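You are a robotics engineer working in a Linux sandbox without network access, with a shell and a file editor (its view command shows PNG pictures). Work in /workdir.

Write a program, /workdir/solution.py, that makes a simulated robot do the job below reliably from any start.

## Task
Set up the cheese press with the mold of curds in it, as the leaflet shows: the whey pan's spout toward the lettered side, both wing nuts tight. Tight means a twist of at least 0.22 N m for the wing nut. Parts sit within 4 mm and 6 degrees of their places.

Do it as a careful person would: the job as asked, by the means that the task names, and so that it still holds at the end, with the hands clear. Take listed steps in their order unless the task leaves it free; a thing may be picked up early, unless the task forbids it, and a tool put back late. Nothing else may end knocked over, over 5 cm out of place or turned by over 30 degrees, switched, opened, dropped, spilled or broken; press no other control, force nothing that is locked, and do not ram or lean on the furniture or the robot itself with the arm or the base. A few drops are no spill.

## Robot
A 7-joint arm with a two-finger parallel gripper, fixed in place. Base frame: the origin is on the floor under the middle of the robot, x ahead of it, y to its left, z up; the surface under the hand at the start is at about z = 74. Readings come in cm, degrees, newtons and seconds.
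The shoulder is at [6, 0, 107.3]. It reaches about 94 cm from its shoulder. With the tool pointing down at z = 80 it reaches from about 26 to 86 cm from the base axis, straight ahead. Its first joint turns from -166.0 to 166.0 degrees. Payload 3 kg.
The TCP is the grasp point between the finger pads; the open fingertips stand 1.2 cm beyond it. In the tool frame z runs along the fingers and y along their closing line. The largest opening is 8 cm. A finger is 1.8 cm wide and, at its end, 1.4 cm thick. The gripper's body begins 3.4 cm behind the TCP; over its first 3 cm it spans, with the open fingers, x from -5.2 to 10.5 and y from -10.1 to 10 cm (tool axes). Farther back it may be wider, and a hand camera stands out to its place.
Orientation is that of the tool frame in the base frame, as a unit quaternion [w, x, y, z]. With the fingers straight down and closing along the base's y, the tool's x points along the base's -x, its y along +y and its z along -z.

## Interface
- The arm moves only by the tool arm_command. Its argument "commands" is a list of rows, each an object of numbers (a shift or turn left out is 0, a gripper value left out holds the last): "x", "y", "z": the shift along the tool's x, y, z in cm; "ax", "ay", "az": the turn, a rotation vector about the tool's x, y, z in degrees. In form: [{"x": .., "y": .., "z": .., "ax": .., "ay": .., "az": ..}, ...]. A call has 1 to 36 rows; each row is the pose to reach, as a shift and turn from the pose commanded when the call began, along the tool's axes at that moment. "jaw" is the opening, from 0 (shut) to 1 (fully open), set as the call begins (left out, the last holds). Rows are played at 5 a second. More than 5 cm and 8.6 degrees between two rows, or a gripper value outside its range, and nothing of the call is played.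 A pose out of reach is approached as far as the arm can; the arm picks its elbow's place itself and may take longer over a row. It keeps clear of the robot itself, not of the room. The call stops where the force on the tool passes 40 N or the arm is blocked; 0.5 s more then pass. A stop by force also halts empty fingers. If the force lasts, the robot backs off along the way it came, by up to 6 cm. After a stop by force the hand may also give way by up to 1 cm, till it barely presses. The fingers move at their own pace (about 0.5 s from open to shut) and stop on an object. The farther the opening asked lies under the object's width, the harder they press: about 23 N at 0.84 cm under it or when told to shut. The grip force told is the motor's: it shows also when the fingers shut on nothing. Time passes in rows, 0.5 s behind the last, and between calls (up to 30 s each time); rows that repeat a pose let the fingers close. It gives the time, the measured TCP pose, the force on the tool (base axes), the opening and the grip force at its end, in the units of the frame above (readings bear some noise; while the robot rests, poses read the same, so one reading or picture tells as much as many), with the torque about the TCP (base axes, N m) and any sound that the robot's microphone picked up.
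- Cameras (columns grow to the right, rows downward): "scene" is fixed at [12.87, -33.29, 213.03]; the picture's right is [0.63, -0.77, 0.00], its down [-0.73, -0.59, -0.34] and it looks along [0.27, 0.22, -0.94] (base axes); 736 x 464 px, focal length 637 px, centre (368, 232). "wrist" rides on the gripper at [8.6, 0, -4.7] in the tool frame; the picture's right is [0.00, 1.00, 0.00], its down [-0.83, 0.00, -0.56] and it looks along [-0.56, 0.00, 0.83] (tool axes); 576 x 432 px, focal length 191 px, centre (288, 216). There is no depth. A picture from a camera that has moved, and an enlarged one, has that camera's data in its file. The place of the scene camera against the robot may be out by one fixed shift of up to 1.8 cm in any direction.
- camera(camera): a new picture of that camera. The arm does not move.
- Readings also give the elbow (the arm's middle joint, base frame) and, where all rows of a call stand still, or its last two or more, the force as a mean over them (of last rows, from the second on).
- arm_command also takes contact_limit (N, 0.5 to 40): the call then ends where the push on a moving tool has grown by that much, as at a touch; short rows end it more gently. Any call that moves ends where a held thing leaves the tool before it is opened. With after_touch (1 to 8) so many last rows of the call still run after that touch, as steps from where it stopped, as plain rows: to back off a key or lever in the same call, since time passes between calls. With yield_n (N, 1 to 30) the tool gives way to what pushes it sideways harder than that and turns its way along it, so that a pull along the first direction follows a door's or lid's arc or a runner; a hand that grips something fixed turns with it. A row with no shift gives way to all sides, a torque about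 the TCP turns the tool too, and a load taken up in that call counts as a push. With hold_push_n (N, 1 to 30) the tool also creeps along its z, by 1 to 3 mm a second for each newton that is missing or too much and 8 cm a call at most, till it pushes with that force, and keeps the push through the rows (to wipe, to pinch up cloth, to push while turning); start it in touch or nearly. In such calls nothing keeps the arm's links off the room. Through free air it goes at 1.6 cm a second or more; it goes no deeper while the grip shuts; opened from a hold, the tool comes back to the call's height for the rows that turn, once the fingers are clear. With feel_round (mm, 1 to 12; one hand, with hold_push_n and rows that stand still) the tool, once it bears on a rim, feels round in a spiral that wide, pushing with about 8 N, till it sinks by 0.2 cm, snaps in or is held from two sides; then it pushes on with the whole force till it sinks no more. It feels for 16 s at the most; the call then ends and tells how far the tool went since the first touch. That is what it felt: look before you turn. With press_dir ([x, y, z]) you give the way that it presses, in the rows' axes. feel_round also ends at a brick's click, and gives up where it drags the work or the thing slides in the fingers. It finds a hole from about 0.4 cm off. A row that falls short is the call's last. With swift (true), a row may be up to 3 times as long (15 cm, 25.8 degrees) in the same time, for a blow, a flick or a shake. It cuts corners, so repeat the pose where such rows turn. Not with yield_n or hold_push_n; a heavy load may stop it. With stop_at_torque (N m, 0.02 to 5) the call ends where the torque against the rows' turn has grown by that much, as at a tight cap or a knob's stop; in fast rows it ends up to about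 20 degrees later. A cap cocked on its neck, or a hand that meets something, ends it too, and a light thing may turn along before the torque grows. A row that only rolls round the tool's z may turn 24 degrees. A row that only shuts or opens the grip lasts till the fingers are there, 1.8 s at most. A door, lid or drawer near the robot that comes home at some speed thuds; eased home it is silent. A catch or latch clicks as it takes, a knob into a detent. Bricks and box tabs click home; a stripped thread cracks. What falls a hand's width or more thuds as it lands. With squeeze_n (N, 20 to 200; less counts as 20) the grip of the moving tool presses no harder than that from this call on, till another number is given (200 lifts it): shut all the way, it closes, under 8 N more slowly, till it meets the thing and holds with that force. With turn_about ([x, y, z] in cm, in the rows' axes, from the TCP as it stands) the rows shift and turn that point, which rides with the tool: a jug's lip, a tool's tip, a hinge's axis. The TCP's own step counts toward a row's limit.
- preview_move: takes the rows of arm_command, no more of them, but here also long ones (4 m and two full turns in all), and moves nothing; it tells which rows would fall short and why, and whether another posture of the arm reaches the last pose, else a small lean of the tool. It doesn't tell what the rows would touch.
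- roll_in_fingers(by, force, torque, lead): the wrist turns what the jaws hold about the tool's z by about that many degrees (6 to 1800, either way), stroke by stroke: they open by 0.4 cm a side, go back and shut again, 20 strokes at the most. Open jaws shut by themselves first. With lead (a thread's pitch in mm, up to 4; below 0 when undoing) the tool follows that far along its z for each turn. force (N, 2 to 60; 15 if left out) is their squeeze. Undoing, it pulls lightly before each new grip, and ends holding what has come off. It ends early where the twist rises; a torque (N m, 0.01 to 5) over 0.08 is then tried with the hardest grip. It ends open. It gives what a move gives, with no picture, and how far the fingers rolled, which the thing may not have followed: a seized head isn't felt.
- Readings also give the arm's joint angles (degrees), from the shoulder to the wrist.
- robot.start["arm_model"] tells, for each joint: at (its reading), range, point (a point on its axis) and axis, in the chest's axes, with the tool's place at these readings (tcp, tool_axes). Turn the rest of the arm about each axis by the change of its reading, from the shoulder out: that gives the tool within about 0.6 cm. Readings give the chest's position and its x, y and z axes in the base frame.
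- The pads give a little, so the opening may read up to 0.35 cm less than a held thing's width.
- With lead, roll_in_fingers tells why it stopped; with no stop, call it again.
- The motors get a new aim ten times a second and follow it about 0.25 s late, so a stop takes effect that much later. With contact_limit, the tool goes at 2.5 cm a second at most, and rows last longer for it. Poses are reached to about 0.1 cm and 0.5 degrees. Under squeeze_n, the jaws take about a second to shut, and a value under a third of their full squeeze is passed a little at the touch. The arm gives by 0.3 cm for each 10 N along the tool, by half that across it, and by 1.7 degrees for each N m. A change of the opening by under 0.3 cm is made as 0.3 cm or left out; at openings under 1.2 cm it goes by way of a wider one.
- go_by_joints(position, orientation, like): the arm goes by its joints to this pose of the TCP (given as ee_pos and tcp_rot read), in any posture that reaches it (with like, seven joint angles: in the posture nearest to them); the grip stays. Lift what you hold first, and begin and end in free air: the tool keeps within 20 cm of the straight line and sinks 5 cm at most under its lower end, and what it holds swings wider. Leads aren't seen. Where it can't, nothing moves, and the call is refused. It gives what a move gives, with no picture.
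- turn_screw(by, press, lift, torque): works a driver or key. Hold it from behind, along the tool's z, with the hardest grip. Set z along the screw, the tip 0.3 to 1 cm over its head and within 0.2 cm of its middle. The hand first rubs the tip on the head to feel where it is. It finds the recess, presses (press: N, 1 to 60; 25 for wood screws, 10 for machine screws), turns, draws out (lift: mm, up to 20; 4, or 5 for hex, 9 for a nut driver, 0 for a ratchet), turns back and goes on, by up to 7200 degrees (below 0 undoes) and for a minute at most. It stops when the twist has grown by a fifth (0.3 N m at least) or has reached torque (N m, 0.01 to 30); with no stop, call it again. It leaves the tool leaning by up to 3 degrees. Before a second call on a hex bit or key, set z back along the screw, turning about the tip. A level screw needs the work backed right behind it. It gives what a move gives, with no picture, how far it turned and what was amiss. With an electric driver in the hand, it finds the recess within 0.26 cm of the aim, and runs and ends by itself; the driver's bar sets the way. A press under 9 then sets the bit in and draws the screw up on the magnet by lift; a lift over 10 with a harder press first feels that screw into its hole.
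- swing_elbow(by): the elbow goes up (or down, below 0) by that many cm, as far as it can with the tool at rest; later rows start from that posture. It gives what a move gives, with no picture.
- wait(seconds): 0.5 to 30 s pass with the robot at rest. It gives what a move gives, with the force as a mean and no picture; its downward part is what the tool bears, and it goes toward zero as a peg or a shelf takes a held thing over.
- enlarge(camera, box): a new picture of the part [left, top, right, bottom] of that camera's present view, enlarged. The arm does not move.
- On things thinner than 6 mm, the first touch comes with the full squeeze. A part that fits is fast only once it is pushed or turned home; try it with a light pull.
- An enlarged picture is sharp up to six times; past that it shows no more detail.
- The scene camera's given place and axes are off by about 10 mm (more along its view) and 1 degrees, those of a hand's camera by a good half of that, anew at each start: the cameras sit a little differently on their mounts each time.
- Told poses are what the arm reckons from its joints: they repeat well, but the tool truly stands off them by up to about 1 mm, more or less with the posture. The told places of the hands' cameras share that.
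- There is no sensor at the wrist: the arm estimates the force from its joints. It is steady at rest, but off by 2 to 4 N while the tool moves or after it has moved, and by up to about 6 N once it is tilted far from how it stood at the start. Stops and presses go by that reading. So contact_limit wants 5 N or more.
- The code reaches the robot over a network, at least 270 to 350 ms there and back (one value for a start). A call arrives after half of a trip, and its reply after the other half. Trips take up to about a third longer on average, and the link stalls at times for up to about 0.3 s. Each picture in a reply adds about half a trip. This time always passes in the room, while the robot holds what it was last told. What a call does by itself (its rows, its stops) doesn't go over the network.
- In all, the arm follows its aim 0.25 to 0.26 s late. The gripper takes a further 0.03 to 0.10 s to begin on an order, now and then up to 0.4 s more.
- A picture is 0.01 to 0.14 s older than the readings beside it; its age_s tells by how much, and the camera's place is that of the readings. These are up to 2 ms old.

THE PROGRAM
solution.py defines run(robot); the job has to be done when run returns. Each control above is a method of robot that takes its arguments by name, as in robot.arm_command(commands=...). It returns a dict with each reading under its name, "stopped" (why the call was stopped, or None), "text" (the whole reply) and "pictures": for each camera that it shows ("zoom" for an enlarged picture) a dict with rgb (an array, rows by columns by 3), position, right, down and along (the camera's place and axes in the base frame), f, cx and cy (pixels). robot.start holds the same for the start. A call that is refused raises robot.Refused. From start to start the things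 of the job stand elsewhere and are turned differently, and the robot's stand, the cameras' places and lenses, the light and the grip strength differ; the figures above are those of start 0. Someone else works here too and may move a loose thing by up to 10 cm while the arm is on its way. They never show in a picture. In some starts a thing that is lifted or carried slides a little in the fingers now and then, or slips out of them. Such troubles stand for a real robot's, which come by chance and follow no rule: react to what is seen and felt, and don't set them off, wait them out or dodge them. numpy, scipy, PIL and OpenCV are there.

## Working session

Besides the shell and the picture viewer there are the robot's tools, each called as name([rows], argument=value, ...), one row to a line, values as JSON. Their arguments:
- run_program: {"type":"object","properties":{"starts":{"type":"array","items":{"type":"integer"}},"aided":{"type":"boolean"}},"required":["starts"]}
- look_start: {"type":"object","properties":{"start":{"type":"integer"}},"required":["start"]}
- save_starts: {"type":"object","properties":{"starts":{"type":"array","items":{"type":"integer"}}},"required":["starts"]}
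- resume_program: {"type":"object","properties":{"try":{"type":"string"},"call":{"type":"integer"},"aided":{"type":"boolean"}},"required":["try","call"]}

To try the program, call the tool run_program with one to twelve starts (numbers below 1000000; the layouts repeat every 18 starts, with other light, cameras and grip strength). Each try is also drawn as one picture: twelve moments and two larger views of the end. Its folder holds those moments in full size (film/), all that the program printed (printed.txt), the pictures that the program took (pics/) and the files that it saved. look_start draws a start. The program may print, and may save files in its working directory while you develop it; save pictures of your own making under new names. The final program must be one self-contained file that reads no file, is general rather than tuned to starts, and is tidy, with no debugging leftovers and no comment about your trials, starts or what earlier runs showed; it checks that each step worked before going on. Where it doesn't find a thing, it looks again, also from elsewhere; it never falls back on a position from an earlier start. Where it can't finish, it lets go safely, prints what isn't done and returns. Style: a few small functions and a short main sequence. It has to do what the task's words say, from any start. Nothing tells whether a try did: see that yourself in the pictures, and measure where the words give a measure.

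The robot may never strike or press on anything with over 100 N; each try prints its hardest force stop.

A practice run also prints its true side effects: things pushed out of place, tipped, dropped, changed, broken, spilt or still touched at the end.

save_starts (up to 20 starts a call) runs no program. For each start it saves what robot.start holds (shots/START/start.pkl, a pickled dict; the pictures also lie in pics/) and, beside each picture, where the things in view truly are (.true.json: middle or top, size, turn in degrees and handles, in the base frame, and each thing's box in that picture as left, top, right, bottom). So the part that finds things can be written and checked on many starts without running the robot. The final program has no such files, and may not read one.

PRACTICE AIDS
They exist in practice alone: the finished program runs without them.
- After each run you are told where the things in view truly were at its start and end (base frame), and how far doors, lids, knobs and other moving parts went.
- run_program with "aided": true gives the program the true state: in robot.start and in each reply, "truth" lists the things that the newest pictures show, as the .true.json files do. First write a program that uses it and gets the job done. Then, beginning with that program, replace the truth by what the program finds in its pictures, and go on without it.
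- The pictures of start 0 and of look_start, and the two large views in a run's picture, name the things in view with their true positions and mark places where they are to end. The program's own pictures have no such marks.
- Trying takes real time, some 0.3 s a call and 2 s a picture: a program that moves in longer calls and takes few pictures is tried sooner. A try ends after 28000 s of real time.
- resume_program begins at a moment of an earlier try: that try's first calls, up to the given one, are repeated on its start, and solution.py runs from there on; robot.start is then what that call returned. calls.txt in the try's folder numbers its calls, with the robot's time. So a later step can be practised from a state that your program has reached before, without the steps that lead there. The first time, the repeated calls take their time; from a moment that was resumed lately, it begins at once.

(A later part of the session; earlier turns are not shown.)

```bash
cd /workdir; cat dev/src/50_arm.py
```

```text
# ---------------------------------------------------------------- the arm


class Trouble(Exception):
    """A step did not work out."""


class Arm:
    """Moves the tool in the base frame and takes pictures; `at` is where the tool is believed to be."""

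    def __init__(self, robot):
        self.robot, self.mount, self.bias = robot, np.eye(4), np.zeros(3)
        self.lens = robot.start['pictures']['wrist']
        self.take(robot.start)

    def take(self, reading, aim=None):
        """Readings are noisy, so the aim counts as reached unless they clearly differ from it."""
        self.reading = reading
        w, x, y, z = reading['tcp_rot']
        self.at = pose(*(reading['ee_pos'] + self.bias))
        self.at[:3, :3] = Rotation.from_quat([x, y, z, w]).as_matrix()
        if aim is not None and not reading['stopped'] and near(self.at, aim, 0.25, 1.2):
            self.at = aim
        return reading['stopped']

    @property
    def width(self):
        return self.reading['grip_width']

    @property
    def holds(self):
        return self.width > 0.12

    @property
    def torque(self):
        return self.reading['moment'][2]

    @property
    def joints(self):
        return np.array(self.reading['joint angles'])

    @property
    def twist(self):
        return polar(self.at, self.joints[6])[3]

    def view(self, picture):
        view = View(picture, self.mount, self.width)
        self.bias += 0.3 * (view.tool[:3, 3] - self.reading['ee_pos'] - self.bias)
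        self.at = view.tool
        return view

    def look(self, points=None, margin=1.0):
        """A picture, enlarged so that it holds the points and a margin (cm) round them."""
        if points is not None:
            size = np.array(self.lens['rgb'].shape[1::-1])
            points = apply(inv(self.at @ CAMERA @ self.mount), points)
            depth = np.maximum(points[:, 2:], 1.0)
            pixels = self.lens['f'] * points[:, :2] / depth + size / 2
            slack = self.lens['f'] * margin / depth
            low, high = np.clip((pixels - slack).min(axis=0), 0, size), np.clip((pixels + slack).max(axis=0), 0, size)
            half = size / 2 * max(1 / 6, ((high - low) / size).max())
            middle = np.clip((low + high) / 2, half, size - half)
            if half[0] < 0.47 * size[0]:
                box = np.r_[middle - half, middle + half].round().tolist()
                return self.view(self.robot.enlarge(camera='wrist', box=box)['pictures']['zoom'])
        return self.view(self.robot.camera(camera='wrist')['pictures']['wrist'])

    def panorama(self):
        """A picture with three times the detail, put together from enlarged parts of evened brightness."""
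        whole = self.robot.camera(camera='wrist')['pictures']['wrist']
        rgb = cv2.resize(whole['rgb'], None, fx=3, fy=3, interpolation=cv2.INTER_CUBIC)
        height, width = whole['rgb'].shape[:2]
        for left, top in itertools.product((0, width, 2 * width), (0, height)):
            box = [left / 3, top / 3, (left + width) / 3, (top + height) / 3]
            part = self.robot.enlarge(camera='wrist', box=box)['pictures']['zoom']['rgb']
            tile = rgb[top:top + height, left:left + width]
            wanted, given = (cv2.blur(image + np.float32(5), (81, 81)) for image in (tile, part))
            tile[:] = np.clip(part * wanted / given, 0, 255)
        return self.view({**whole, 'rgb': rgb, **{key: 3 * whole[key] for key in ('f', 'cx', 'cy')}})

    def play(self, steps, **options):
        rows = [dict(zip(('x', 'y', 'z', 'ax', 'ay', 'az'), map(float, step))) for step in steps]
        return self.take(self.robot.arm_command(commands=rows, **options), self.at @ pose(*steps[-1]))

    def move(self, goal, speed=14.0, **options):
        """A straight move that starts and ends softly (speed in cm/s). Gives why it stopped, if it did."""
        step = unpose(inv(self.at) @ goal)
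        rows = min(int(max(np.linalg.norm(step[:3]) * 5 / speed, np.linalg.norm(step[3:]) / 5)) + 1, 36)
        share = np.arange(1, rows + 1) / rows if 'contact_limit' in options else eased(rows)
        return self.play(np.outer(share, step), **options)

    def go(self, goal, speed=14.0):
        """A move through free air."""
        self.move(goal, speed)
        self.expect(goal)

    def sink(self, goal, touch=12):
        """A slow move down among the things, which ends at any touch."""
        self.move(goal, 2.5, contact_limit=touch)
        self.expect(goal)

    def glide(self, goal, roll):
        """A move round the robot's axis that brings the last joint to about roll."""
        begin, end = polar(self.at, self.joints[6]), polar(goal, roll)
        length = np.abs(end - begin) * [np.radians(max(begin[1], end[1])), 1, 1, 0, 0, 0]
        turn = abs(end[0] - begin[0] + end[3] - begin[3]) + np.linalg.norm((end - begin)[4:])
        rows = int(max(np.linalg.norm(length) / 2.8, turn / 5)) + 2
        path = [unpolar(begin + (end - begin) * share) for share in eased(rows)]
        for first in range(0, rows, 36):
            if self.play([unpose(inv(self.at) @ at) for at in path[first:first + 36]]):
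                break
        self.expect(goal)

    def roll_to(self, twist):
        turn = self.twist - twist
        goal, rows = self.at @ pose(rz=turn), int(abs(turn) / 20) + 1
        self.play([(0, 0, 0, 0, 0, turn * row / rows) for row in range(1, rows + 1)])
        self.expect(goal)

    def screw(self, angle, pace):
        """Rolls on along a nut's thread, by pace degrees a row. Gives whether the twist ended that early."""
        rows = int(angle / pace) + 1
        for part in np.array_split(np.full(rows, angle / rows), rows // 35 + 1):
            turns = np.cumsum([*part, 0])
            if self.play([(0, 0, PITCH * turn / 360, 0, 0, turn) for turn in turns], stop_at_torque=0.5):
                return True
        return False

    def expect(self, goal):
        if self.reading['stopped'] or not near(self.at, goal, 1.0, 4.0):
            raise Trouble(f'the arm did not arrive ({self.reading["stopped"] or "out of reach"})')

    def swing(self, goal, joints):
        """A move by the joints, into a given posture."""
        x, y, z, w = Rotation.from_matrix(goal[:3, :3]).as_quat().tolist()
        try:
            reading = self.robot.go_by_joints(position=(goal[:3, 3] - self.bias).tolist(), orientation=[w, x, y, z],
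                                              like=joints.tolist())
        except self.robot.Refused as refusal:
            raise Trouble(f'the arm cannot go there ({refusal})') from None
        self.take(reading, goal)
        self.expect(goal)

    def fingers(self, opening, **options):
        for _ in range(3):
            self.play(np.zeros((2, 6)), jaw=float(np.clip(opening / 8, 0, 1)), **options)
            if abs(self.width - opening) < 0.4 or self.reading['finger_force'] > 8:
                break


def eased(rows):
    share = np.arange(1, rows + 1) / rows
    return 3 * share ** 2 - 2 * share ** 3


def bearing(at):
    """A pose's azimuth and distance from the first joint's axis."""
    out = at[:2, 3] - SHOULDER
    return heading(out), np.linalg.norm(out)


def polar(at, roll):
    """A tool pose as azimuth, radius, height, twist (the one nearest to the last joint's roll) and lean."""
    azimuth, radius = bearing(at)
    lean = Rotation.align_vectors(-at[:3, 2], [0, 0, 1])[0]
    twist = wrap(heading(lean.inv().apply(at[:3, 0])) - azimuth - 180 + roll) - roll
    return np.r_[azimuth, radius, at[2, 3], twist, apply(pose(rz=-azimuth), lean.as_rotvec(degrees=True))[:2]]


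def unpolar(values):
    azimuth, radius, z, twist, rx, ry = values
    return pose(*SHOULDER, rz=azimuth) @ pose(radius, 0, z, rx, ry) @ tool_pose(0, 0, 0, 180 + twist)


def balls(xs, ys, zs, radius, margin):
    """Rows of (x, y, z, radius, wanted margin) that line a box."""
    axes = [np.linspace(min(v) + radius, max(v) - radius, int(np.ceil((np.ptp(v) - 2 * radius) / (1.4 * radius))) + 1)
            for v in (xs, ys, zs)]
    return [(*p, radius, margin) for p in itertools.product(*axes) if any(v in (a[0], a[-1]) for v, a in zip(p, axes))]


@functools.cache
def hand_balls(opening):
    rows = (balls((-2.1, 2.1), (-10.1, 10.1), (-10.5, -3.4), 1.2, 1.0) + balls((-5.2, -2.4), (-1.6, 1.6), (-8.6, -4.7), 0.8, 1.0)
            + balls((-3, 3), (-9.5, 9.5), (-14.5, -10.5), 1.8, 1.2)
            + [(3 * np.cos(a), 3 * np.sin(a), z, 1.5, 1.2) for a in np.arange(12) * np.pi / 6 for z in (-11.8, -14)]
            + [(9.0, y, -6.7, 1.65, 1.0) for y in (-0.4, 0.4)] + [(x, 0, 0.4 * x - 10.7, 0.9, 1.0) for x in (3, 4.2, 5.4, 6.6)])
    for s in (-1, 1):
        inner = opening / 2
        rows += balls((-0.9, 0.9), (s * inner, s * (inner + 1.4)), (-0.5, 1.2), 0.45, 0.2)
        rows += [(x, s * (inner + y), z, 0.7, 0.4) for x in (-0.3, 0.3) for y, z in ((1.5, -1.2), (2.1, -2.1), (2.1, -3))]
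    return np.array(rows)


class Chain:
    """The arm's kinematics, worked out for many postures at once."""

    def __init__(self, start):
        model = start['arm_model']
        self.zero, self.limits = np.array(model['at']), np.array(model['range'])
        self.points, self.axes = np.array(model['point']) + start['chest position'], unit(np.array(model['axis']))
        self.tool = pose(*np.add(model['tcp'], start['chest position']))
        self.tool[:3, :3] = Rotation.from_matrix(np.array(model['tool_axes']).T).as_matrix()
        wrist, ahead, left = self.points[5], self.axes[4], self.axes[5]
        forearm = [(0, 0, 5), (0, 4.5, 5), (0, 8.5, 5), (5, 9, 4), (10, 9, 4), (14, 8, 4.2), (18, 5, 5.5), (23, 1, 6), (30, 0, 6)]
        head = [apply(self.tool, (0, 0, z)) for z in (-17, -21, -25)]
        self.balls = ([(4, wrist - back * ahead + side * left, r) for back, side, r in forearm]
                      + [(5, p, 4.8) for p in head + [(head[1] + wrist) / 2]])

    def links(self, joints):
        """For each posture and joint, how the link behind that joint has moved from the model's posture."""
        moves = np.tile(np.eye(4), (len(joints), 7, 1, 1))
        turns = Rotation.from_rotvec(((joints - self.zero)[..., None] * self.axes).reshape(-1, 3), degrees=True)
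        moves[..., :3, :3] = turns.as_matrix().reshape(-1, 7, 3, 3)
        moves[..., :3, 3] = self.points - np.einsum('nkij,kj->nki', moves[..., :3, :3], self.points)
        for k in range(1, 7):
            moves[:, k] = moves[:, k - 1] @ moves[:, k]
        return moves

    def follow(self, goals, joints, rounds=6, weights=np.ones(7)):
        """Joint angles for tool poses, reached from the given ones by least motion, and their margins to the limits."""
        for _ in range(rounds):
            moves = self.links(joints)
            axes = np.einsum('nkij,kj->nki', moves[..., :3, :3], self.axes)
            points = np.einsum('nkij,kj->nki', moves[..., :3, :3], self.points) + moves[..., :3, 3]
            tools = moves[:, 6] @ self.tool
            turn = Rotation.from_matrix(goals[:, :3, :3] @ tools[:, :3, :3].transpose(0, 2, 1)).as_rotvec()
            error = np.c_[goals[:, :3, 3] - tools[:, :3, 3], 30 * turn]
            slopes = np.dstack([np.cross(axes, tools[:, None, :3, 3] - points), 30 * axes]) * weights[:, None]
            step = np.degrees(slopes @ np.linalg.solve(slopes.transpose(0, 2, 1) @ slopes + 0.5 * np.eye(6), error[..., None]))[..., 0]
            joints = joints + step / np.maximum(1, np.abs(step).max(axis=1, keepdims=True) / 20)
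            joints[:, 3] = np.maximum(joints[:, 3], 34)
        margins = np.minimum(joints - self.limits[:, 0], self.limits[:, 1] - joints) / [1, 1, 1, 0.4, 1, 1, 1]
        return joints, np.where(np.linalg.norm(error, axis=1) < 0.3, margins.min(axis=1), -1)

    def solve(self, goals, swivels):
        """The same for given angles of the third joint, which swings the elbow aside."""
        azimuth = heading((goals[:, :2, 3] - SHOULDER).T)
        joints = np.tile([0.0, 10, 0, 110, 0, 60, 0], (len(goals), 1))
        joints[:, 0], joints[:, 2], joints[:, 6] = azimuth - swivels, swivels, azimuth - heading(goals[:, :2, 0].T) + 180
        joints = self.follow(goals, joints, 12, np.arange(7) != 2)[0]
        joints[:, 6] = wrap(joints[:, 6] - self.limits[6].mean()) + self.limits[6].mean()
        return self.follow(goals, joints, 3, np.arange(7) != 2)

    def room(self, joints, obstacles):
        """The forearm's and wrist's distance from the obstacles, in wanted margins."""
        moves = self.links(joints)
        gaps = [obstacles.query(moves[:, k, :3, :3] @ p + moves[:, k, :3, 3], distance_upper_bound=12)[0] - r
                for k, p, r in self.balls]
        return np.min(gaps, axis=0) / 2.0


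def hand_room(tools, opening, obstacles):
    """The hand's distance from the obstacles and the table, in wanted margins, at these poses and over them."""
    rows = hand_balls(opening)
    centres = rows[:, :3] @ tools[:, :3, :3].transpose(0, 2, 1) + tools[:, None, :3, 3]
    gaps = np.min([obstacles.query(centres + [0, 0, up], distance_upper_bound=4)[0] for up in (0, 3, 7)], axis=0)
    return ((np.minimum(gaps, centres[..., 2] - TABLE) - rows[:, 3]) / rows[:, 4]).min(axis=1)


@dataclass
class Stance:
    at: np.ndarray
    swivel: float = 0.0
    cost: float = 0.0


PARKING = 6.0  # what it costs, against an awkward stance, to set a part down and take it anew


@dataclass
class Plan:
    cost: float
    thing: Thing
    grip: Grip = None
    pick: Stance = None
    put: Stance = None


def best_stance(chain, tools, grip, obstacles):
    """Of several tool poses the one that the arm comes down to with most room; its cost is infinite if none will do."""
    tools = np.array(tools)
    hand = np.min([hand_room(np.array([grip.raking(at, share) @ at for at in tools]), grip.opening, obstacles) for share in (0, 1)], axis=0)
    picks, swivels = np.array(list(itertools.product(np.argsort(-hand, kind='stable'), (0, -25, 25, -45, 45)))).T
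    usable = hand[picks] >= min(0.3, hand.max())
    tools, hand, swivels = tools[picks[usable]], hand[picks[usable]], swivels[usable]
    joints, margin, room = None, np.inf, np.inf
    for up, back in (1, 0), (0.65, 0), (0.4, 0), (0.2, 0), (0, 0), (0, 1), (0.2, 1), (0.4, 1):
        if back and not grip.pull:
            break
        goals = np.array([raised(grip.raking(at, back) @ at, up * max(TABLE + 27 - at[2, 3], 0)) for at in tools])
        joints, spare = chain.solve(goals, swivels) if joints is None else chain.follow(goals, joints)
        margin, room = np.minimum(margin, spare), np.minimum(room, chain.room(joints, obstacles))
    costs = (3 * np.maximum(1.6 - hand, 0) ** 2 + 3 * np.maximum(1.6 - room, 0) ** 2 + np.maximum(1 - margin / 25, 0) ** 2
             + np.abs(swivels) / 80 + np.abs(joints[:, 6] + 20) / 400 + np.maximum(1 - (joints[:, 3] - 34) / 20, 0) ** 2)
    costs[(np.minimum(hand, room) < 0.3) | (margin < 5)] = np.inf
    k = costs.argmin()
    return Stance(tools[k], swivels[k], costs[k])
```

```bash
cd /workdir; cat dev/src/60_steps.py
```

```text
# ---------------------------------------------------------------- what is where

SAFE = TABLE + 29.0
HELD, SLID = np.array([0.06, 0.04, 0.06, 0.7, 0.7, 0.7]), np.array([0.4, 0.05, 0.4, 1.0, 6.0, 1.5])


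class Bench:
    """The things on the table as far as they are known, and the looks that keep them known."""

    def __init__(self, robot):
        self.arm, self.chain = Arm(robot), Chain(robot.start)
        self.things, self.press, self.scenery, self.top = [], None, np.zeros((0, 3)), None
        self.held, self.hold, self.last_seen, self.refuted = None, None, {}, []

    def obstacles(self, without=None, axis=None):
        points = np.vstack([self.scenery] + [apply(t.at, t.kind.shape.cloud) for t in self.things if t is not without])
        if axis is not None:
            points = points[np.linalg.norm(points[:, :2] - axis[:2, 3], axis=1) > 0.7]
        return cKDTree(points)

    def others(self, thing, shift=np.eye(4)):
        """What may hide a thing; with shift, as it would stand if the press had moved so."""
        if self.held:
            self.held.at = self.arm.at @ self.hold
        return [(t.kind.shape, shift @ t.at if t.seated else t.at) for t in self.things
                if t is not thing and (t is self.held or apart(t.at, thing.at) < 25)]

    def aloft(self, at, swivel=0.0):
        """The pose over another at which the hand and its load pass over everything, and its joint angles."""
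        points = hand_balls(8.0)[:, :3]
        if self.held:
            points = np.vstack([points, apply(self.hold, self.held.kind.shape.points)])
        at = raised(at, max(SAFE - apply(at, points)[:, 2].min(), 0))
        outward = unit(at[:2, 3] - SHOULDER) * np.sign(np.hypot(*at[:2, 3]) - 55)
        tools = np.array([pose(*-back * outward) @ at for back in range(0, 20, 2)])
        joints, margin = self.chain.solve(tools, np.full(len(tools), swivel))
        k = np.argmax((margin > 4) & (joints[:, 3] > 38))
        return tools[k], joints[k]

    def rise(self):
        up = self.aloft(self.arm.at)[0]
        if up[2, 3] > self.arm.at[2, 3] + 0.5:
            self.arm.go(up)

    def travel(self, at, swivel=0.0):
        """Up and across, to the air over a pose."""
        arm = self.arm
        self.rise()
        goal, joints = self.aloft(at, swivel)
        arm.glide(goal, joints[6])
        while abs(arm.joints[2] - swivel) > 10:
            before = arm.joints[2]
            arm.swing(goal, self.chain.solve(goal[None], [before + np.clip(swivel - before, -30, 30)])[0][0])
            if abs(arm.joints[2] - swivel) > abs(before - swivel) - 5:
                break

    def lookout(self, azimuth, radius=38, height=48, twist=0):
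        self.travel(unpolar([azimuth, radius, TABLE + height, twist, 0, 0]))
        return self.arm.panorama()

    def find_press(self):
        for azimuth in 30, 0, 60:
            self.press = Survey([self.lookout(azimuth)], []).find(PRESS, 0.3)
            if self.press and self.calibrate():
                self.things.append(self.press)
                return
        raise Trouble('the press is not to be seen')

    def calibrate(self):
        """Sees the press from all round, which gives its pose and the error of the camera's mount."""
        press, views, fits = self.press, [], []
        for turn, tilt, height in (-90, 20, 34), (-90, 0, 31), (0, 0, 32), (0, 25, 34), (45, 0, 41), (90, 0, 31), (90, 20, 34), (170, 0, 32):
            self.travel(tool_pose(*press.at[:2, 3], TABLE + height, bearing(press.at)[0] + 180 + turn, tilt))
            views.append(self.arm.look(press.points, 2.0))
        at, mount = search(PRESS.shape, press.at, views, [2, 2, 0, 0, 0, 5], 0.4), self.arm.mount.copy()
        for reach in 1.2, 0.5:
            at = fit(PRESS.shape, at, views, [2, 2, 0, 0, 0, 5], reach, mount=mount)[0]
        for turn in 0, 180:
            start = search(PRESS.shape, at @ pose(rz=turn), views, [0.2, 0.6, 0, 0, 0, 0], 0.1)
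            fits.append(fit(PRESS.shape, start, views, [1, 1, 0, 0, 0, 3], 0.4, mount=mount) + (mount.copy(),))
        press.at, quality, mount = max(fits, key=lambda f: f[1])
        if quality > 0.5:
            self.arm.mount = mount
        return quality > 0.5

    def find_parts(self):
        survey = Survey([self.lookout(bearing(self.press.at)[0] + aside) for aside in (32, 0, -32)], self.things)
        found = [survey.find(LEAFLET, 0.3)] + [survey.find(kind) for kind in LARGEST_FIRST]
        self.things += [thing for thing in found if thing]
        self.scenery, self.top = survey.scenery(), survey.top
        for kind in dict.fromkeys(LARGEST_FIRST):
            self.loose(kind)

    def loose(self, kind):
        """The parts of a kind that are not yet seated, once those that are missing have been looked for."""
        for _ in range(LARGEST_FIRST.count(kind) - sum(t.kind.name == kind.name for t in self.things)):
            self.seek(kind)
        return [t for t in self.things if t.kind.name == kind.name and not t.seated]

    def seek(self, kind):
        """Looks for a part, first where it was seen last, then all over the table."""
        (azimuth, radius), (ahead, over_press) = bearing(self.last_seen.get(kind.name, self.press.at)), bearing(self.press.at)
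        fallen = [other for other in FALLEN if other.name == kind.name and kind.name in self.last_seen]
        for lookout in ((azimuth, np.clip(radius - 6, 38, 66), 38), (ahead + 32,), (ahead - 32,),
                        (ahead, over_press), (ahead, over_press, 44, 90), (ahead, over_press, 44, -90), (ahead, over_press, 44, 170)):
            thing = Survey([self.lookout(*lookout)], self.things).find(kind, 0.45, fallen, self.refuted)
            if thing:
                self.things.append(thing)
                return

    def forget(self, thing):
        self.things.remove(thing)
        self.last_seen[thing.kind.name] = thing.at

    def refute(self, thing, why):
        self.forget(thing)
        self.refuted.append(thing)
        return Trouble(f'the {thing.kind.name} {why}')

    def sight(self, thing, shift, turn, least=0.5):
        """Looks at a resting thing anew; it has to be about where it was."""
        view = self.arm.look(thing.points, shift + 0.5)
        at, quality = locate(thing.kind, thing.at, [view], shift, turn, self.others(thing))
        if quality < least:
            raise self.refute(thing, 'is not where it was')
        thing.at = at

    def fit_press(self, at):
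        view, others = self.arm.look(apply(at, PRESS.shape.points)), self.others(self.press, at @ inv(self.press.at))
        if len(view.edges(PRESS.shape, at, others)[0]) < 80:
            return at, 0.0
        return fit(PRESS.shape, at, [view], [0.1, 0.1, 0, 0, 0, 0.4], 0.25, others)

    def check_press(self):
        """Follows the press, and what is on it, if it has been nudged or moved. Gives whether it was seen."""
        press = self.press
        at, quality = self.fit_press(press.at)
        if 0 < quality < 0.65:
            load = [(self.held.kind.shape, self.held.at)] if self.held else []
            moved = self.fit_press(locate(PRESS, press.at, [self.arm.look()], 11, 25, load)[0])
            at, quality = max((at, quality), moved, key=lambda f: f[1])
        if quality > 0.5:
            shift = at @ inv(press.at)
            for thing in [press] + [t for t in self.things if t.seated]:
                thing.at = shift @ thing.at
        return quality > 0.5

    def inspect(self):
        """Measures how the part sits in the fingers. A slide must fit clearly better, the more so if it is not downward."""
        arm, thing = self.arm, self.held
        shape, others = thing.kind.shape, self.others(thing)
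        view = arm.look(thing.points)
        at, quality = fit(shape, thing.at, [view], HELD, 0.3, others, view.tool)
        slid = search(shape, thing.at, [view], [0.9, 0, 0.9, 0, 14, 0], 0.15, others, view.tool)
        slid, better = fit(shape, slid, [view], SLID, 0.3, others, view.tool)
        slide = unpose(pose(*-view.tool[:3, 3]) @ slid @ inv(thing.at) @ pose(*view.tool[:3, 3]))
        if better > quality + 0.04 + 0.4 * np.linalg.norm(slide[:2]) + 0.02 * np.linalg.norm(slide[3:]):
            at, quality = slid, better
        if quality < 0.25 or not arm.holds:
            raise Trouble(f'the {thing.kind.name} is not in the fingers as it was')
        self.hold = inv(view.tool) @ at


# ---------------------------------------------------------------- taking and placing

NUDGES = [(0, 0), (0, 0), (1, 0), (-1, 0), (0, 1), (0, -1)]


class Handling(Bench):
    def __init__(self, robot):
        super().__init__(robot)
        self.tried, self.opening = collections.Counter(), 8.0

    def seat(self, step):
        kind, x, z = step
        seat = self.press.at @ pose(x, 0, z)
        if kind in (FOLLOWER, PUSHER):
            seat[:2, 3] = next(t for t in self.things if t.kind is (MOLD if kind is FOLLOWER else FOLLOWER)).at[:2, 3]
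        return pose(*seat[:3, 3], rz=bearing(seat)[0] + 70) if kind is NUT else seat

    def stance(self, kind, grip, at, obstacles):
        return best_stance(self.chain, [at @ pose(rz=turn) @ grip.at for turn in kind.turns()], grip, obstacles)

    def plan(self, thing, seat=None):
        """The cheapest way to take a thing and seat it; without a stance at the seat it has to be parked first."""
        kind, best = thing.kind, Plan(np.inf, thing)
        around, around_seat = self.obstacles(thing), self.obstacles(thing, seat)
        for cost, grip in sorted(((g.cost + self.tried[g], g) for g in kind.grips), key=lambda pair: pair[0]):
            if cost >= best.cost:
                break
            pick, put = self.stance(kind, grip, thing.at, around), None
            if grip.use == 'rake' and around.query(apply(grip.raking(pick.at) @ thing.at, kind.shape.cloud))[0].min() < 1:
                continue
            if grip.use == 'seat' and seat is not None and cost + pick.cost < best.cost:
                put = self.stance(kind, grip, seat, around_seat)
                put = put if put.cost < PARKING else None
            best = min(best, Plan(cost + pick.cost + (put.cost if put else PARKING), thing, grip, pick, put), key=lambda p: p.cost)
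        return best

    def choose(self, step):
        """The plan for a step's part or, if that cannot be reached, for moving its nearest neighbour away."""
        loose = self.loose(step[0])
        if not loose:
            raise Trouble(f'the {step[0].name} is not to be seen')
        plan = min((self.plan(thing, self.seat(step)) for thing in loose), key=lambda p: p.cost)
        neighbours = [t for t in self.things if t.kind.grips and not t.seated and 0 < apart(t.at, plan.thing.at) < 22]
        for neighbour in sorted(neighbours, key=lambda t: apart(t.at, plan.thing.at)):
            plan = plan if plan.grip else self.plan(neighbour)
        if not plan.grip:
            raise self.refute(loose[0], 'cannot be reached')
        return plan

    def reach(self, plan):
        """Brings the open fingers down round a part, which is checked on the way for having been moved."""
        arm, thing, grip = self.arm, plan.thing, plan.grip
        thing.at, self.opening = plan.pick.at @ inv(grip.at), grip.opening
        self.travel(plan.pick.at, plan.pick.swivel)
        arm.fingers(self.opening)
        self.sight(thing, 1.5, 12, 0.4)
        self.tried[grip] += 1
        arm.sink(raised(thing.at @ grip.at, 6))
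        self.sight(thing, 0.5, 4, 0.55)
        arm.sink(raised(thing.at @ grip.at, 2.5))
        arm.sink(thing.at @ grip.at, 8)

    def rake(self, plan):
        """Draws a bar that lies too far out to be gripped nearer, with a finger behind it."""
        arm, begin = self.arm, self.arm.at
        arm.move(plan.grip.raking(begin) @ begin, 2.5, contact_limit=9)
        plan.thing.at = pose(*(arm.at - begin)[:2, 3] * 0.9) @ plan.thing.at
        self.tried[plan.grip] -= 1
        arm.go(plan.grip.raking(begin, -0.1) @ arm.at, 4)

    def lift(self, plan):
        arm, thing, grip = self.arm, plan.thing, plan.grip
        arm.fingers(0, squeeze_n=thing.kind.squeeze)
        if abs(arm.width - grip.width) > min(0.45, grip.width / 2):
            raise self.refute(thing, 'is not between the fingers')
        self.held, self.hold = thing, inv(arm.at) @ thing.at
        self.tried[grip] -= 1
        arm.go(raised(arm.at, 3), 6)
        self.inspect()
        if grip.becomes:
            thing.kind, self.hold = grip.becomes[0], self.hold @ grip.becomes[1]

    def over(self, place, height):
        """The tool's pose that brings the held part over a place, turned as little as its symmetry allows."""
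        turn, period = heading((inv(place) @ self.arm.at @ self.hold)[:2, 0]), self.held.kind.period
        return raised(place, height) @ pose(rz=turn - wrap(turn, period) if period else turn) @ inv(self.hold)

    def lower(self, place, height, depth=0.3):
        """Lets the held part down from a height till it bears on something. Gives how far over the place that is."""
        arm = self.arm
        arm.sink(self.over(place, height))
        arm.move(self.over(place, -depth), 2.0, contact_limit=7)
        if not arm.holds:
            raise Trouble(f'the {self.held.kind.name} left the fingers')
        return (arm.at @ self.hold)[2, 3] - place[2, 3]

    def let_go(self, place):
        arm, thing = self.arm, self.held
        thing.at = place @ pose(rz=heading((inv(place) @ arm.at @ self.hold)[:2, 0]))
        arm.fingers(self.opening)
        self.held = None

    def park(self):
        """Sets the held part down where it has room and is easy to take. One that has had a fall is then looked at anew."""
        thing, kind, obstacles = self.held, self.held.kind, self.obstacles(self.held)
        outline = kind.shape.cloud[::len(kind.shape.cloud) // 60 + 1]
        inland = ~widened(~self.top, (np.abs(outline[:, :2]).max() + 5) / CELL) & (AWAY > 42) & (AWAY < 68)
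        places = [pose(*xy, TABLE, rz=turn) for xy in CHART[::8, ::8][inland[::8, ::8]] for turn in kind.turns(45)]
        rooms = [obstacles.query(apply(at, outline) * [1, 1, 0] + [0, 0, TABLE + 1])[0].min() for at in places]
        best, place, stance = np.inf, None, None
        for n, k in enumerate(np.argsort(rooms)[:-150:-1]):
            if rooms[k] < 1 or n >= 24 and best < PARKING:
                break
            now, later = (self.stance(kind, grip, places[k], obstacles) for grip in (Grip(inv(self.hold), 0, self.opening), kind.grips[0]))
            if now.cost + min(later.cost, PARKING) < best:
                best, place, stance = now.cost + min(later.cost, PARKING), places[k], now
        if not stance:
            raise Trouble(f'there is no room to set the {kind.name} down')
        self.travel(stance.at, stance.swivel)
        self.lower(place, 2.5, 0.0)
        self.let_go(place)
        if kind.name in self.last_seen:
            self.forget(thing)

    def carry(self, plan):
        """Brings the held part over the press and sees where that stands, from aside if the part hides it."""
        self.travel(plan.put.at, plan.put.swivel)
        self.inspect()
        above, seen = self.arm.at, self.check_press()
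        for aside in sorted((above @ pose(y=y) for y in (12, -12)), key=lambda at: abs(bearing(at)[1] - 50)):
            if not seen:
                self.arm.go(aside)
                seen = self.check_press()
                self.arm.go(above)
        if not seen:
            raise Trouble('the press is not to be seen')

    def put(self, step):
        arm, thing, kind = self.arm, self.held, self.held.kind
        for nudge in NUDGES:
            arm.sink(self.over(self.seat(step), kind.entry + 1.5))
            self.check_press()
            self.inspect()
            rest = self.lower(pose(*0.2 * arm.at[:2, :2] @ nudge) @ self.seat(step), kind.entry + 0.5)
            NOTE('seat', kind.name, rest)
            if rest < 0.3:
                break
            arm.go(raised(arm.at, kind.entry + 1 - rest), 4)
        else:
            raise Trouble(f'the {kind.name} does not go into its place')
        self.let_go(self.seat(step))
        arm.go(raised(arm.at, 5), 8)
        self.check_press()
        self.sight(thing, 0.5, 4, 0.45)
        off = unpose(inv(self.seat(step)) @ thing.at)
        if np.linalg.norm(off[:2]) > (0.45 if kind is SPRING else 0.3) or abs(wrap(off[5], kind.period or 1)) > 4:
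            raise Trouble(f'the {kind.name} sits beside its place')
        thing.seated = True

    def recover(self, step=None):
        """Frees the hand. A part that has left it over its seat is first looked for there."""
        arm, thing = self.arm, self.held
        if thing:
            arm.fingers(0)
            thing.at = arm.at @ self.hold
            if arm.holds:
                self.park()
            elif step and thing.kind is step[0] and apart(thing.at, self.seat(step)) < 3:
                self.let_go(self.seat(step))
            else:
                self.held = None
                self.forget(thing)
        arm.fingers(self.opening)
        self.rise()


# ---------------------------------------------------------------- the job

TIGHT = 0.3             # N m: the twist asked for, with a margin for the error of its reading
FORK = 3.0              # the opening at which the fingers' edges drive a nut's wings
SNUG = TABLE + 21.95    # under this height a nut is about to meet the top bar


class Job(Handling):
    def rod_top(self, x):
        """Measures a rod's end from two sides; the wrist ends wound back for the first turn of the nut."""
        arm, tip, views = self.arm, self.press.at @ pose(x, 0, ROD_TOP), []
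        for twist in -20, 160:
            arm.roll_to(twist)
            views.append(arm.look(apply(tip, [(0, 0, 0), (0, 0, -1)]), 0.8))
        tip, quality = fit(ROD_END, search(ROD_END, tip, views, [0.4, 0.4, 0, 0, 0, 0], 0.1), views, [0.3, 0.3, 0.2, 0, 0, 0], 0.15)
        if quality < 0.45:
            raise Trouble("the rod's end is not to be seen")
        return tip

    def start_nut(self, step):
        """Sets the held nut on its rod's end, into which it sinks a little, and gives it its first turn."""
        arm, nut = self.arm, self.held
        for nudge in NUDGES:
            arm.sink(self.over(self.seat(step), ROD_TOP - step[2] + 2.0))
            tip = self.rod_top(step[1])
            self.inspect()
            place = pose(*tip[:2, 3], tip[2, 3] - 0.6, rz=heading((arm.at @ self.hold)[:2, 0]))
            rest = self.lower(pose(*0.15 * arm.at[:2, :2] @ nudge) @ place, 1.0)
            NOTE('seat', nut.kind.name, rest)
            if rest < 0.25:
                break
            arm.go(raised(arm.at, 1.5), 4)
        else:
            raise Trouble('the wing nut does not go onto its rod')
        arm.screw(arm.twist + 60, 12)
        self.let_go(place)
        self.sight_nut(nut)
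        nut.seated = True

    def sight_nut(self, nut):
        view = self.arm.look(nut.points)
        at = search(NUT.shape, nut.at, [view], [0.4, 0.4, 0, 0, 0, 90], 0.1)
        at, quality = fit(NUT.shape, at, [view], [0.1, 0.1, 0.1, 0, 0, 5], 0.2)
        if quality < 0.4:
            raise Trouble('a wing nut is not on its rod')
        nut.at = at

    def straddle(self, nut):
        """Brings the open fingers round a nut on its rod, with the wrist wound back."""
        arm, azimuth = self.arm, bearing(nut.at)[0]
        if not near(pose(*arm.at[:3, 3]), pose(*nut.at[:3, 3]), 3, 1):
            self.travel(tool_pose(*nut.at[:3, 3], azimuth + 270))
            arm.fingers(self.opening)
            self.check_press()
            self.sight_nut(nut)
            arm.sink(tool_pose(*nut.at[:3, 3] + [0, 0, 2], azimuth + 270))
        self.sight_nut(nut)
        twist = (heading(nut.at[:2, 0]) - azimuth - 10) % 180 - 15
        arm.roll_to(twist)
        arm.go(tool_pose(*nut.at[:3, 3] + [0, 0, 2], azimuth + 180 + twist), 4)

    def turn_nut(self, nut):
        """Gives a nut up to half a turn, with the fingers as a fork. Gives whether it is tight."""
        arm = self.arm
        self.straddle(nut)
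        arm.fingers(FORK)
        free = arm.torque
        if arm.screw(arm.twist + 60, 12 if nut.at[2, 3] > SNUG else 3):
            for _ in range(12):
                if arm.torque < free + 2 * TIGHT:
                    arm.play([(0, 0, 0, 0, 0, 1)] * 2)
        wound = arm.torque
        arm.fingers(self.opening)
        NOTE('twist', wound - arm.torque, nut.at[2, 3])
        return wound - arm.torque > TIGHT

    def run_down(self, nut):
        """Screws a nut down to just over the top bar, so that neither nut tips the bars."""
        for _ in range(20):
            if nut.at[2, 3] < SNUG + PITCH / 2:
                return True
            if self.turn_nut(nut) and nut.at[2, 3] > SNUG + PITCH:
                raise Trouble('a wing nut jams on its rod')
        nut.seated = False
        raise Trouble('a wing nut does not take its thread')

    def tighten(self):
        """Tightens the nuts in turn, till each one is still tight after the other."""
        tight = []
        for nut in [t for t in self.things if t.kind is NUT] * 12:
            tight.append(self.turn_nut(nut))
            if tight[-3:] == [True] * 3:
                return True
        return False

    def install(self, step):
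        """Takes a step of the leaflet one move further. Gives whether it is done."""
        kind = step[0]
        thing = next((t for t in self.things if t.kind is kind and t.seated and apart(t.at, self.seat(step)) < 3), None)
        if not thing:
            plan = self.choose(step)
            self.reach(plan)
            if plan.grip.use == 'rake':
                self.rake(plan)
                return False
            self.lift(plan)
            if not plan.put:
                self.park()
                return False
            self.carry(plan)
            (self.start_nut if kind is NUT else self.put)(step)
            thing = plan.thing
        return kind is not NUT or self.run_down(thing)

    def insist(self, action, failure, *step):
        """Repeats an action till it is done, and frees the hand in between."""
        for attempt in range(16):
            try:
                if attempt:
                    self.recover(*step)
                if action(*step):
                    return
            except Trouble as trouble:
                print(f'Again: {trouble}.')
        raise Trouble(failure)

    def withdraw(self):
        """Leaves the hand empty and clear. A part that finds no better place is set down right where it is."""
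        arm = self.arm
        with contextlib.suppress(Trouble):
            self.recover()
        if self.held:
            lowest = apply(arm.at @ self.hold, self.held.kind.shape.points)[:, 2].min()
            arm.move(raised(arm.at, TABLE - lowest), 2.5, contact_limit=7)
            self.let_go(arm.at @ self.hold)
        with contextlib.suppress(Trouble):
            self.travel(unpolar([bearing(arm.at)[0], 40, TABLE + 45, 0, 0, 0]))


def run(robot):
    job = Job(robot)
    try:
        job.find_press()
        job.find_parts()
        for step in STEPS:
            job.insist(job.install, f'the {step[0].name} is not in its place', step)
        job.insist(job.tighten, 'the wing nuts are not tight')
        print('The press is set up and both wing nuts are tight.')
    except Trouble as trouble:
        print(f'Not done: {trouble}.')
    job.withdraw()
```

```bash
cd /workdir; cat dev/off.py; cat dev/main0.py; cat dev/build.py; ls runs/033_start61; cat dev/rep.py; cat dev/t14.py
```

```text
"""Offline access to the sources."""
import glob, pickle, json, os, sys
exec(''.join(open(f).read() for f in sorted(glob.glob('/workdir/dev/src/*.py'))))
def NOTE(*a): pass
np.set_printoptions(precision=2, suppress=True, linewidth=200)
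NAMES = {'cheese press': PRESS, 'whey pan': PAN, 'cheese mold': MOLD, 'follower disc': FOLLOWER, 'pusher block': PUSHER,
         'pressure bar': PRESSURE_BAR, 'press spring': SPRING, 'top bar': TOP_BAR, 'wing nut': NUT}
KINDS = {k.name: k for k in NAMES.values()}
def true_pose(t):
    at = pose(*t['centre'][:2], t['foot_top_z'][0], rz=t['yaw'])
    return at @ pose(0, {'cheese press': -0.25, 'whey pan': 1.65}.get(t['name'], 0))
def load_job(path):
    s = pickle.load(open(path, 'rb'))
    job = Job.__new__(Job)
    job.chain = Chain(s['start']); job.scenery = s['scenery']; job.held = None; job.hold = s['hold']
    job.things = [Thing(KINDS[n], at, seated) for n, at, seated in s['things']]
    job.press = next(t for t in job.things if t.kind is PRESS)
    return job, s
def picture(run, n):
    """The n-th picture (from 1) that the program took."""
    f = [x for x in sorted(glob.glob(f'/workdir/runs/{run}*/pics/*.png')) if '/000_' not in x][n - 1]
    p = json.load(open(f[:-4] + '.json')); p['rgb'] = cv2.imread(f)[..., ::-1].copy()
    return p
def fits(run):
    out = []
    with open(glob.glob(f'/workdir/runs/{run}*/fits.pkl')[0], 'rb') as f:
        while True:
            try: out.append(pickle.load(f))
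            except EOFError: return out
def overlay(view, items, colour=(0, 255, 0)):
    im = np.ascontiguousarray(view.rgb[..., ::-1]).copy()
    for shape, at, others in items:
        pts, _ = view.edges(shape, at, others, 250)
        for u, v in view.pixels(apply(at, pts)):
            cv2.circle(im, (int(u * 16), int(v * 16)), 12, colour, -1, cv2.LINE_AA, 4)
    return im
def survey(path):
    data, truth = pickle.load(open(path, 'rb'))
    uniq = []
    for t in truth:
        if not any(u['name'] == t['name'] and np.linalg.norm(np.subtract(u['centre'], t['centre'])) < 1 for u in uniq): uniq.append(t)
    return [View(p, np.eye(4), 8.0) for p in data], uniq
KINDS['leaflet'] = LEAFLET
KINDS.update({k.name + str(n): k for n, k in enumerate(FALLEN)})
def saved(path):
    """A survey saved by the hook: views, known things, truth."""
    s = pickle.load(open(path, 'rb')); views = []
    for v in s['views']:
        p = dict(rgb=cv2.imdecode(v['jpg'], 1), f=v['f'], cx=v['centre'][0] + .5, cy=v['centre'][1] + .5, position=v['told'][:3, 3],
                 right=v['told'][:3, 0], down=v['told'][:3, 1], along=v['told'][:3, 2])
        views.append(View(p, inv(v['told']) @ v['at'], s['width']))
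    return views, [Thing(KINDS[n], at) for n, at in s['known']], s['truth']
def load_job(path):
    s = pickle.load(open(path, 'rb'))
    job = Job.__new__(Job)
    job.chain = Chain(s['start']); job.scenery = s['scenery'].astype(float); job.held = None; job.hold = s['hold']
    job.top = np.unpackbits(s['top'])[:AWAY.size].reshape(AWAY.shape) > 0
    job.things = [Thing(KINDS[n], at, seated) for n, at, seated in s['things']]
    job.press = next(t for t in job.things if t.kind is PRESS); job.tried = collections.Counter(); job.last_seen = {}; job.refuted = []
    return job, s
def plot_job(job, path, extra=()):
    im = np.dstack([job.top * 80] * 3).astype(np.uint8); im = cv2.resize(im, None, fx=2, fy=2)
    for pts, c in [(job.scenery, (0, 0, 255))] + [(apply(t.at, t.kind.shape.cloud), (0, 255, 0)) for t in job.things] + [(p, (255, 255, 0)) for p in extra]:
        ij = ((pts[:, :2] - CHART[0, 0]) / CELL * 2).astype(int); ij = ij[(ij >= 0).all(1) & (ij < im.shape[1::-1]).all(1)]; im[ij[:, 1], ij[:, 0]] = c
    cv2.imwrite(path, im[::-1])
def picture(run, n):
    fs = sorted((x for x in glob.glob(f'/workdir/runs/{run}*/pics/*.png') if '/000_' not in x), key=lambda x: int(os.path.basename(x).split('_')[0]))
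    f = fs[n - 1]
    p = json.load(open(f[:-4] + '.json')); p['rgb'] = cv2.imread(f)[..., ::-1].copy()
    return p
def crops(items, path='/workdir/dev/a.png', half=3.5, size=280, cols=2):
    ims = []
    for run, n, shape in items:
        f = [f for f in fits(run) if f['n'] == n][0]
        v = View(picture(run, n), f['mount'], f['width'])
        mid = apply(f['at'], shape.points.mean(0)); c = v.pixels(mid); s = int(v.scale(mid) * half)
        cut = lambda im: cv2.resize(cv2.getRectSubPix(np.ascontiguousarray(im), (2 * s, 2 * s), (float(c[0]), float(c[1]))), (size, size), interpolation=cv2.INTER_CUBIC)
        ims.append(np.hstack([cut(v.rgb[..., ::-1]), cut(overlay(v, [(shape, f['at'], ())]))]))
    while len(ims) % cols: ims.append(0 * ims[0])
    cv2.imwrite(path, np.vstack([np.hstack(ims[i:i + cols]) for i in range(0, len(ims), cols)]))
main = _run
"""build.py [main.py [checkpoint.pkl]] : solution.py from the sources, with the development hook if a main is given."""
import sys, glob, base64
text = ''.join(open(f).read() for f in sorted(glob.glob('/workdir/dev/src/*.py')))
if len(sys.argv) > 1:
    text += open('/workdir/dev/hook.py').read()
    if len(sys.argv) > 2:
        text += '\nBLOB = %r\n' % base64.b64encode(open(sys.argv[2], 'rb').read())
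    text += '\n' + open(sys.argv[1]).read()
else:
    text = ''.join(l for l in text.splitlines(True) if 'NOTE(' not in l)
open('/workdir/solution.py', 'w').write(text)
compile(text, 'solution.py', 'exec')
print(text.count('\n'), 'lines')
calls.txt
cp_find_parts0.pkl
film
film.png
fits.pkl
log.txt
ov045_016_pan.jpg
pics
printed.txt
solution.py
sv1.pkl
sv10.pkl
sv100.pkl
sv101.pkl
sv102.pkl
sv103.pkl
sv104.pkl
sv105.pkl
sv106.pkl
sv107.pkl
sv11.pkl
sv12.pkl
sv13.pkl
sv14.pkl
sv15.pkl
sv16.pkl
sv17.pkl
sv18.pkl
sv19.pkl
sv2.pkl
sv20.pkl
sv21.pkl
sv22.pkl
sv23.pkl
sv24.pkl
sv25.pkl
sv26.pkl
sv27.pkl
sv28.pkl
sv29.pkl
sv3.pkl
sv30.pkl
sv31.pkl
sv32.pkl
sv33.pkl
sv34.pkl
sv35.pkl
sv36.pkl
sv37.pkl
sv38.pkl
sv39.pkl
sv4.pkl
sv40.pkl
sv41.pkl
sv42.pkl
sv43.pkl
sv44.pkl
sv45.pkl
sv46.pkl
sv47.pkl
sv48.pkl
sv49.pkl
sv5.pkl
sv50.pkl
sv51.pkl
sv52.pkl
sv53.pkl
sv54.pkl
sv55.pkl
sv56.pkl
sv57.pkl
sv58.pkl
sv59.pkl
sv6.pkl
sv60.pkl
sv61.pkl
sv62.pkl
sv63.pkl
sv64.pkl
sv65.pkl
sv66.pkl
sv67.pkl
sv68.pkl
sv69.pkl
sv7.pkl
sv70.pkl
sv71.pkl
sv72.pkl
sv73.pkl
sv74.pkl
sv75.pkl
sv76.pkl
sv77.pkl
sv78.pkl
sv79.pkl
sv8.pkl
sv80.pkl
sv81.pkl
sv82.pkl
sv83.pkl
sv84.pkl
sv85.pkl
sv86.pkl
sv87.pkl
sv88.pkl
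sv89.pkl
sv9.pkl
sv90.pkl
sv91.pkl
sv92.pkl
sv93.pkl
sv94.pkl
sv95.pkl
sv96.pkl
sv97.pkl
sv98.pkl
sv99.pkl
truth_end.pkl
"""rep.py run-prefix : short report of each try's log."""
import sys, glob, re
for d in sorted(glob.glob(f'/workdir/runs/{sys.argv[1]}*')):
    try: L = open(d + '/log.txt').read().split('\n')
    except FileNotFoundError: print(d, 'no log'); continue
    n = int(d.split('start')[1])
    print('==', d.split('/')[-1], 'layout', n % 18, 'real', [l.split()[-1] for l in L if 'checkpoint' in l][-1:])
    print('   seats', ' '.join(l.split()[-1] for l in L if l.startswith('seat')), '| twists', ' '.join('%s@%s' % tuple(l.split()[1:]) for l in L if l.startswith('twist') and float(l.split()[1]) > 0.17),
          '| strokes', sum(l.startswith('twist') for l in L), '| parks', sum(l.startswith('> park') for l in L), 'rakes', sum(l.startswith('> rake') for l in L),
          '| seeks', [l[7:].strip() for l in L if l.startswith('> seek')])
    for l in L:
        if l.startswith('!!') and 'both wing' not in l: print('  ', l.replace('; the commanded pose is now the measured one', '').replace('| truth []', '')[:190])
        if 'FIND' in l and ('LYING' in l or ('err' in l and 'leaflet' not in l and float(l.split()[-1]) > 1)): print('  ', l[:120])
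        if re.search(r'crack|thud|REFUSED', l): print('   SOUND', l[:12], l[-90:])
"""t14.py name sv.pkl... : scores of the rest poses in saved seeks."""
exec(open('/workdir/dev/off.py').read())
kind=KINDS[sys.argv[1]]
for p in sys.argv[2:]:
    v,k,t=saved(p); s=Survey(v,k)
    tr=[(x['centre'],x['tilt']) for x in t if NAMES.get(x['name']) is kind][-1:]
    for value,at in s.guesses(kind)[:2]:
        out=[]
        for o in [kind]+[f for f in FALLEN if f.name==kind.name]:
            r=sorted(((s.judge(o,at@pose(rz=turn),.3)) for turn in (o.turns(45) if o is not kind else [0])),key=lambda x:-x[0])
            other=[x[0] for x in r if abs(wrap(heading(x[1].at[:2,0])-heading(r[0][1].at[:2,0])))>150]
            out.append(f"{r[0][0]:.2f}({max(other+[0]):.2f})")
        print(p[5:],round(value,2),at[:2,3],*out,tr)
```

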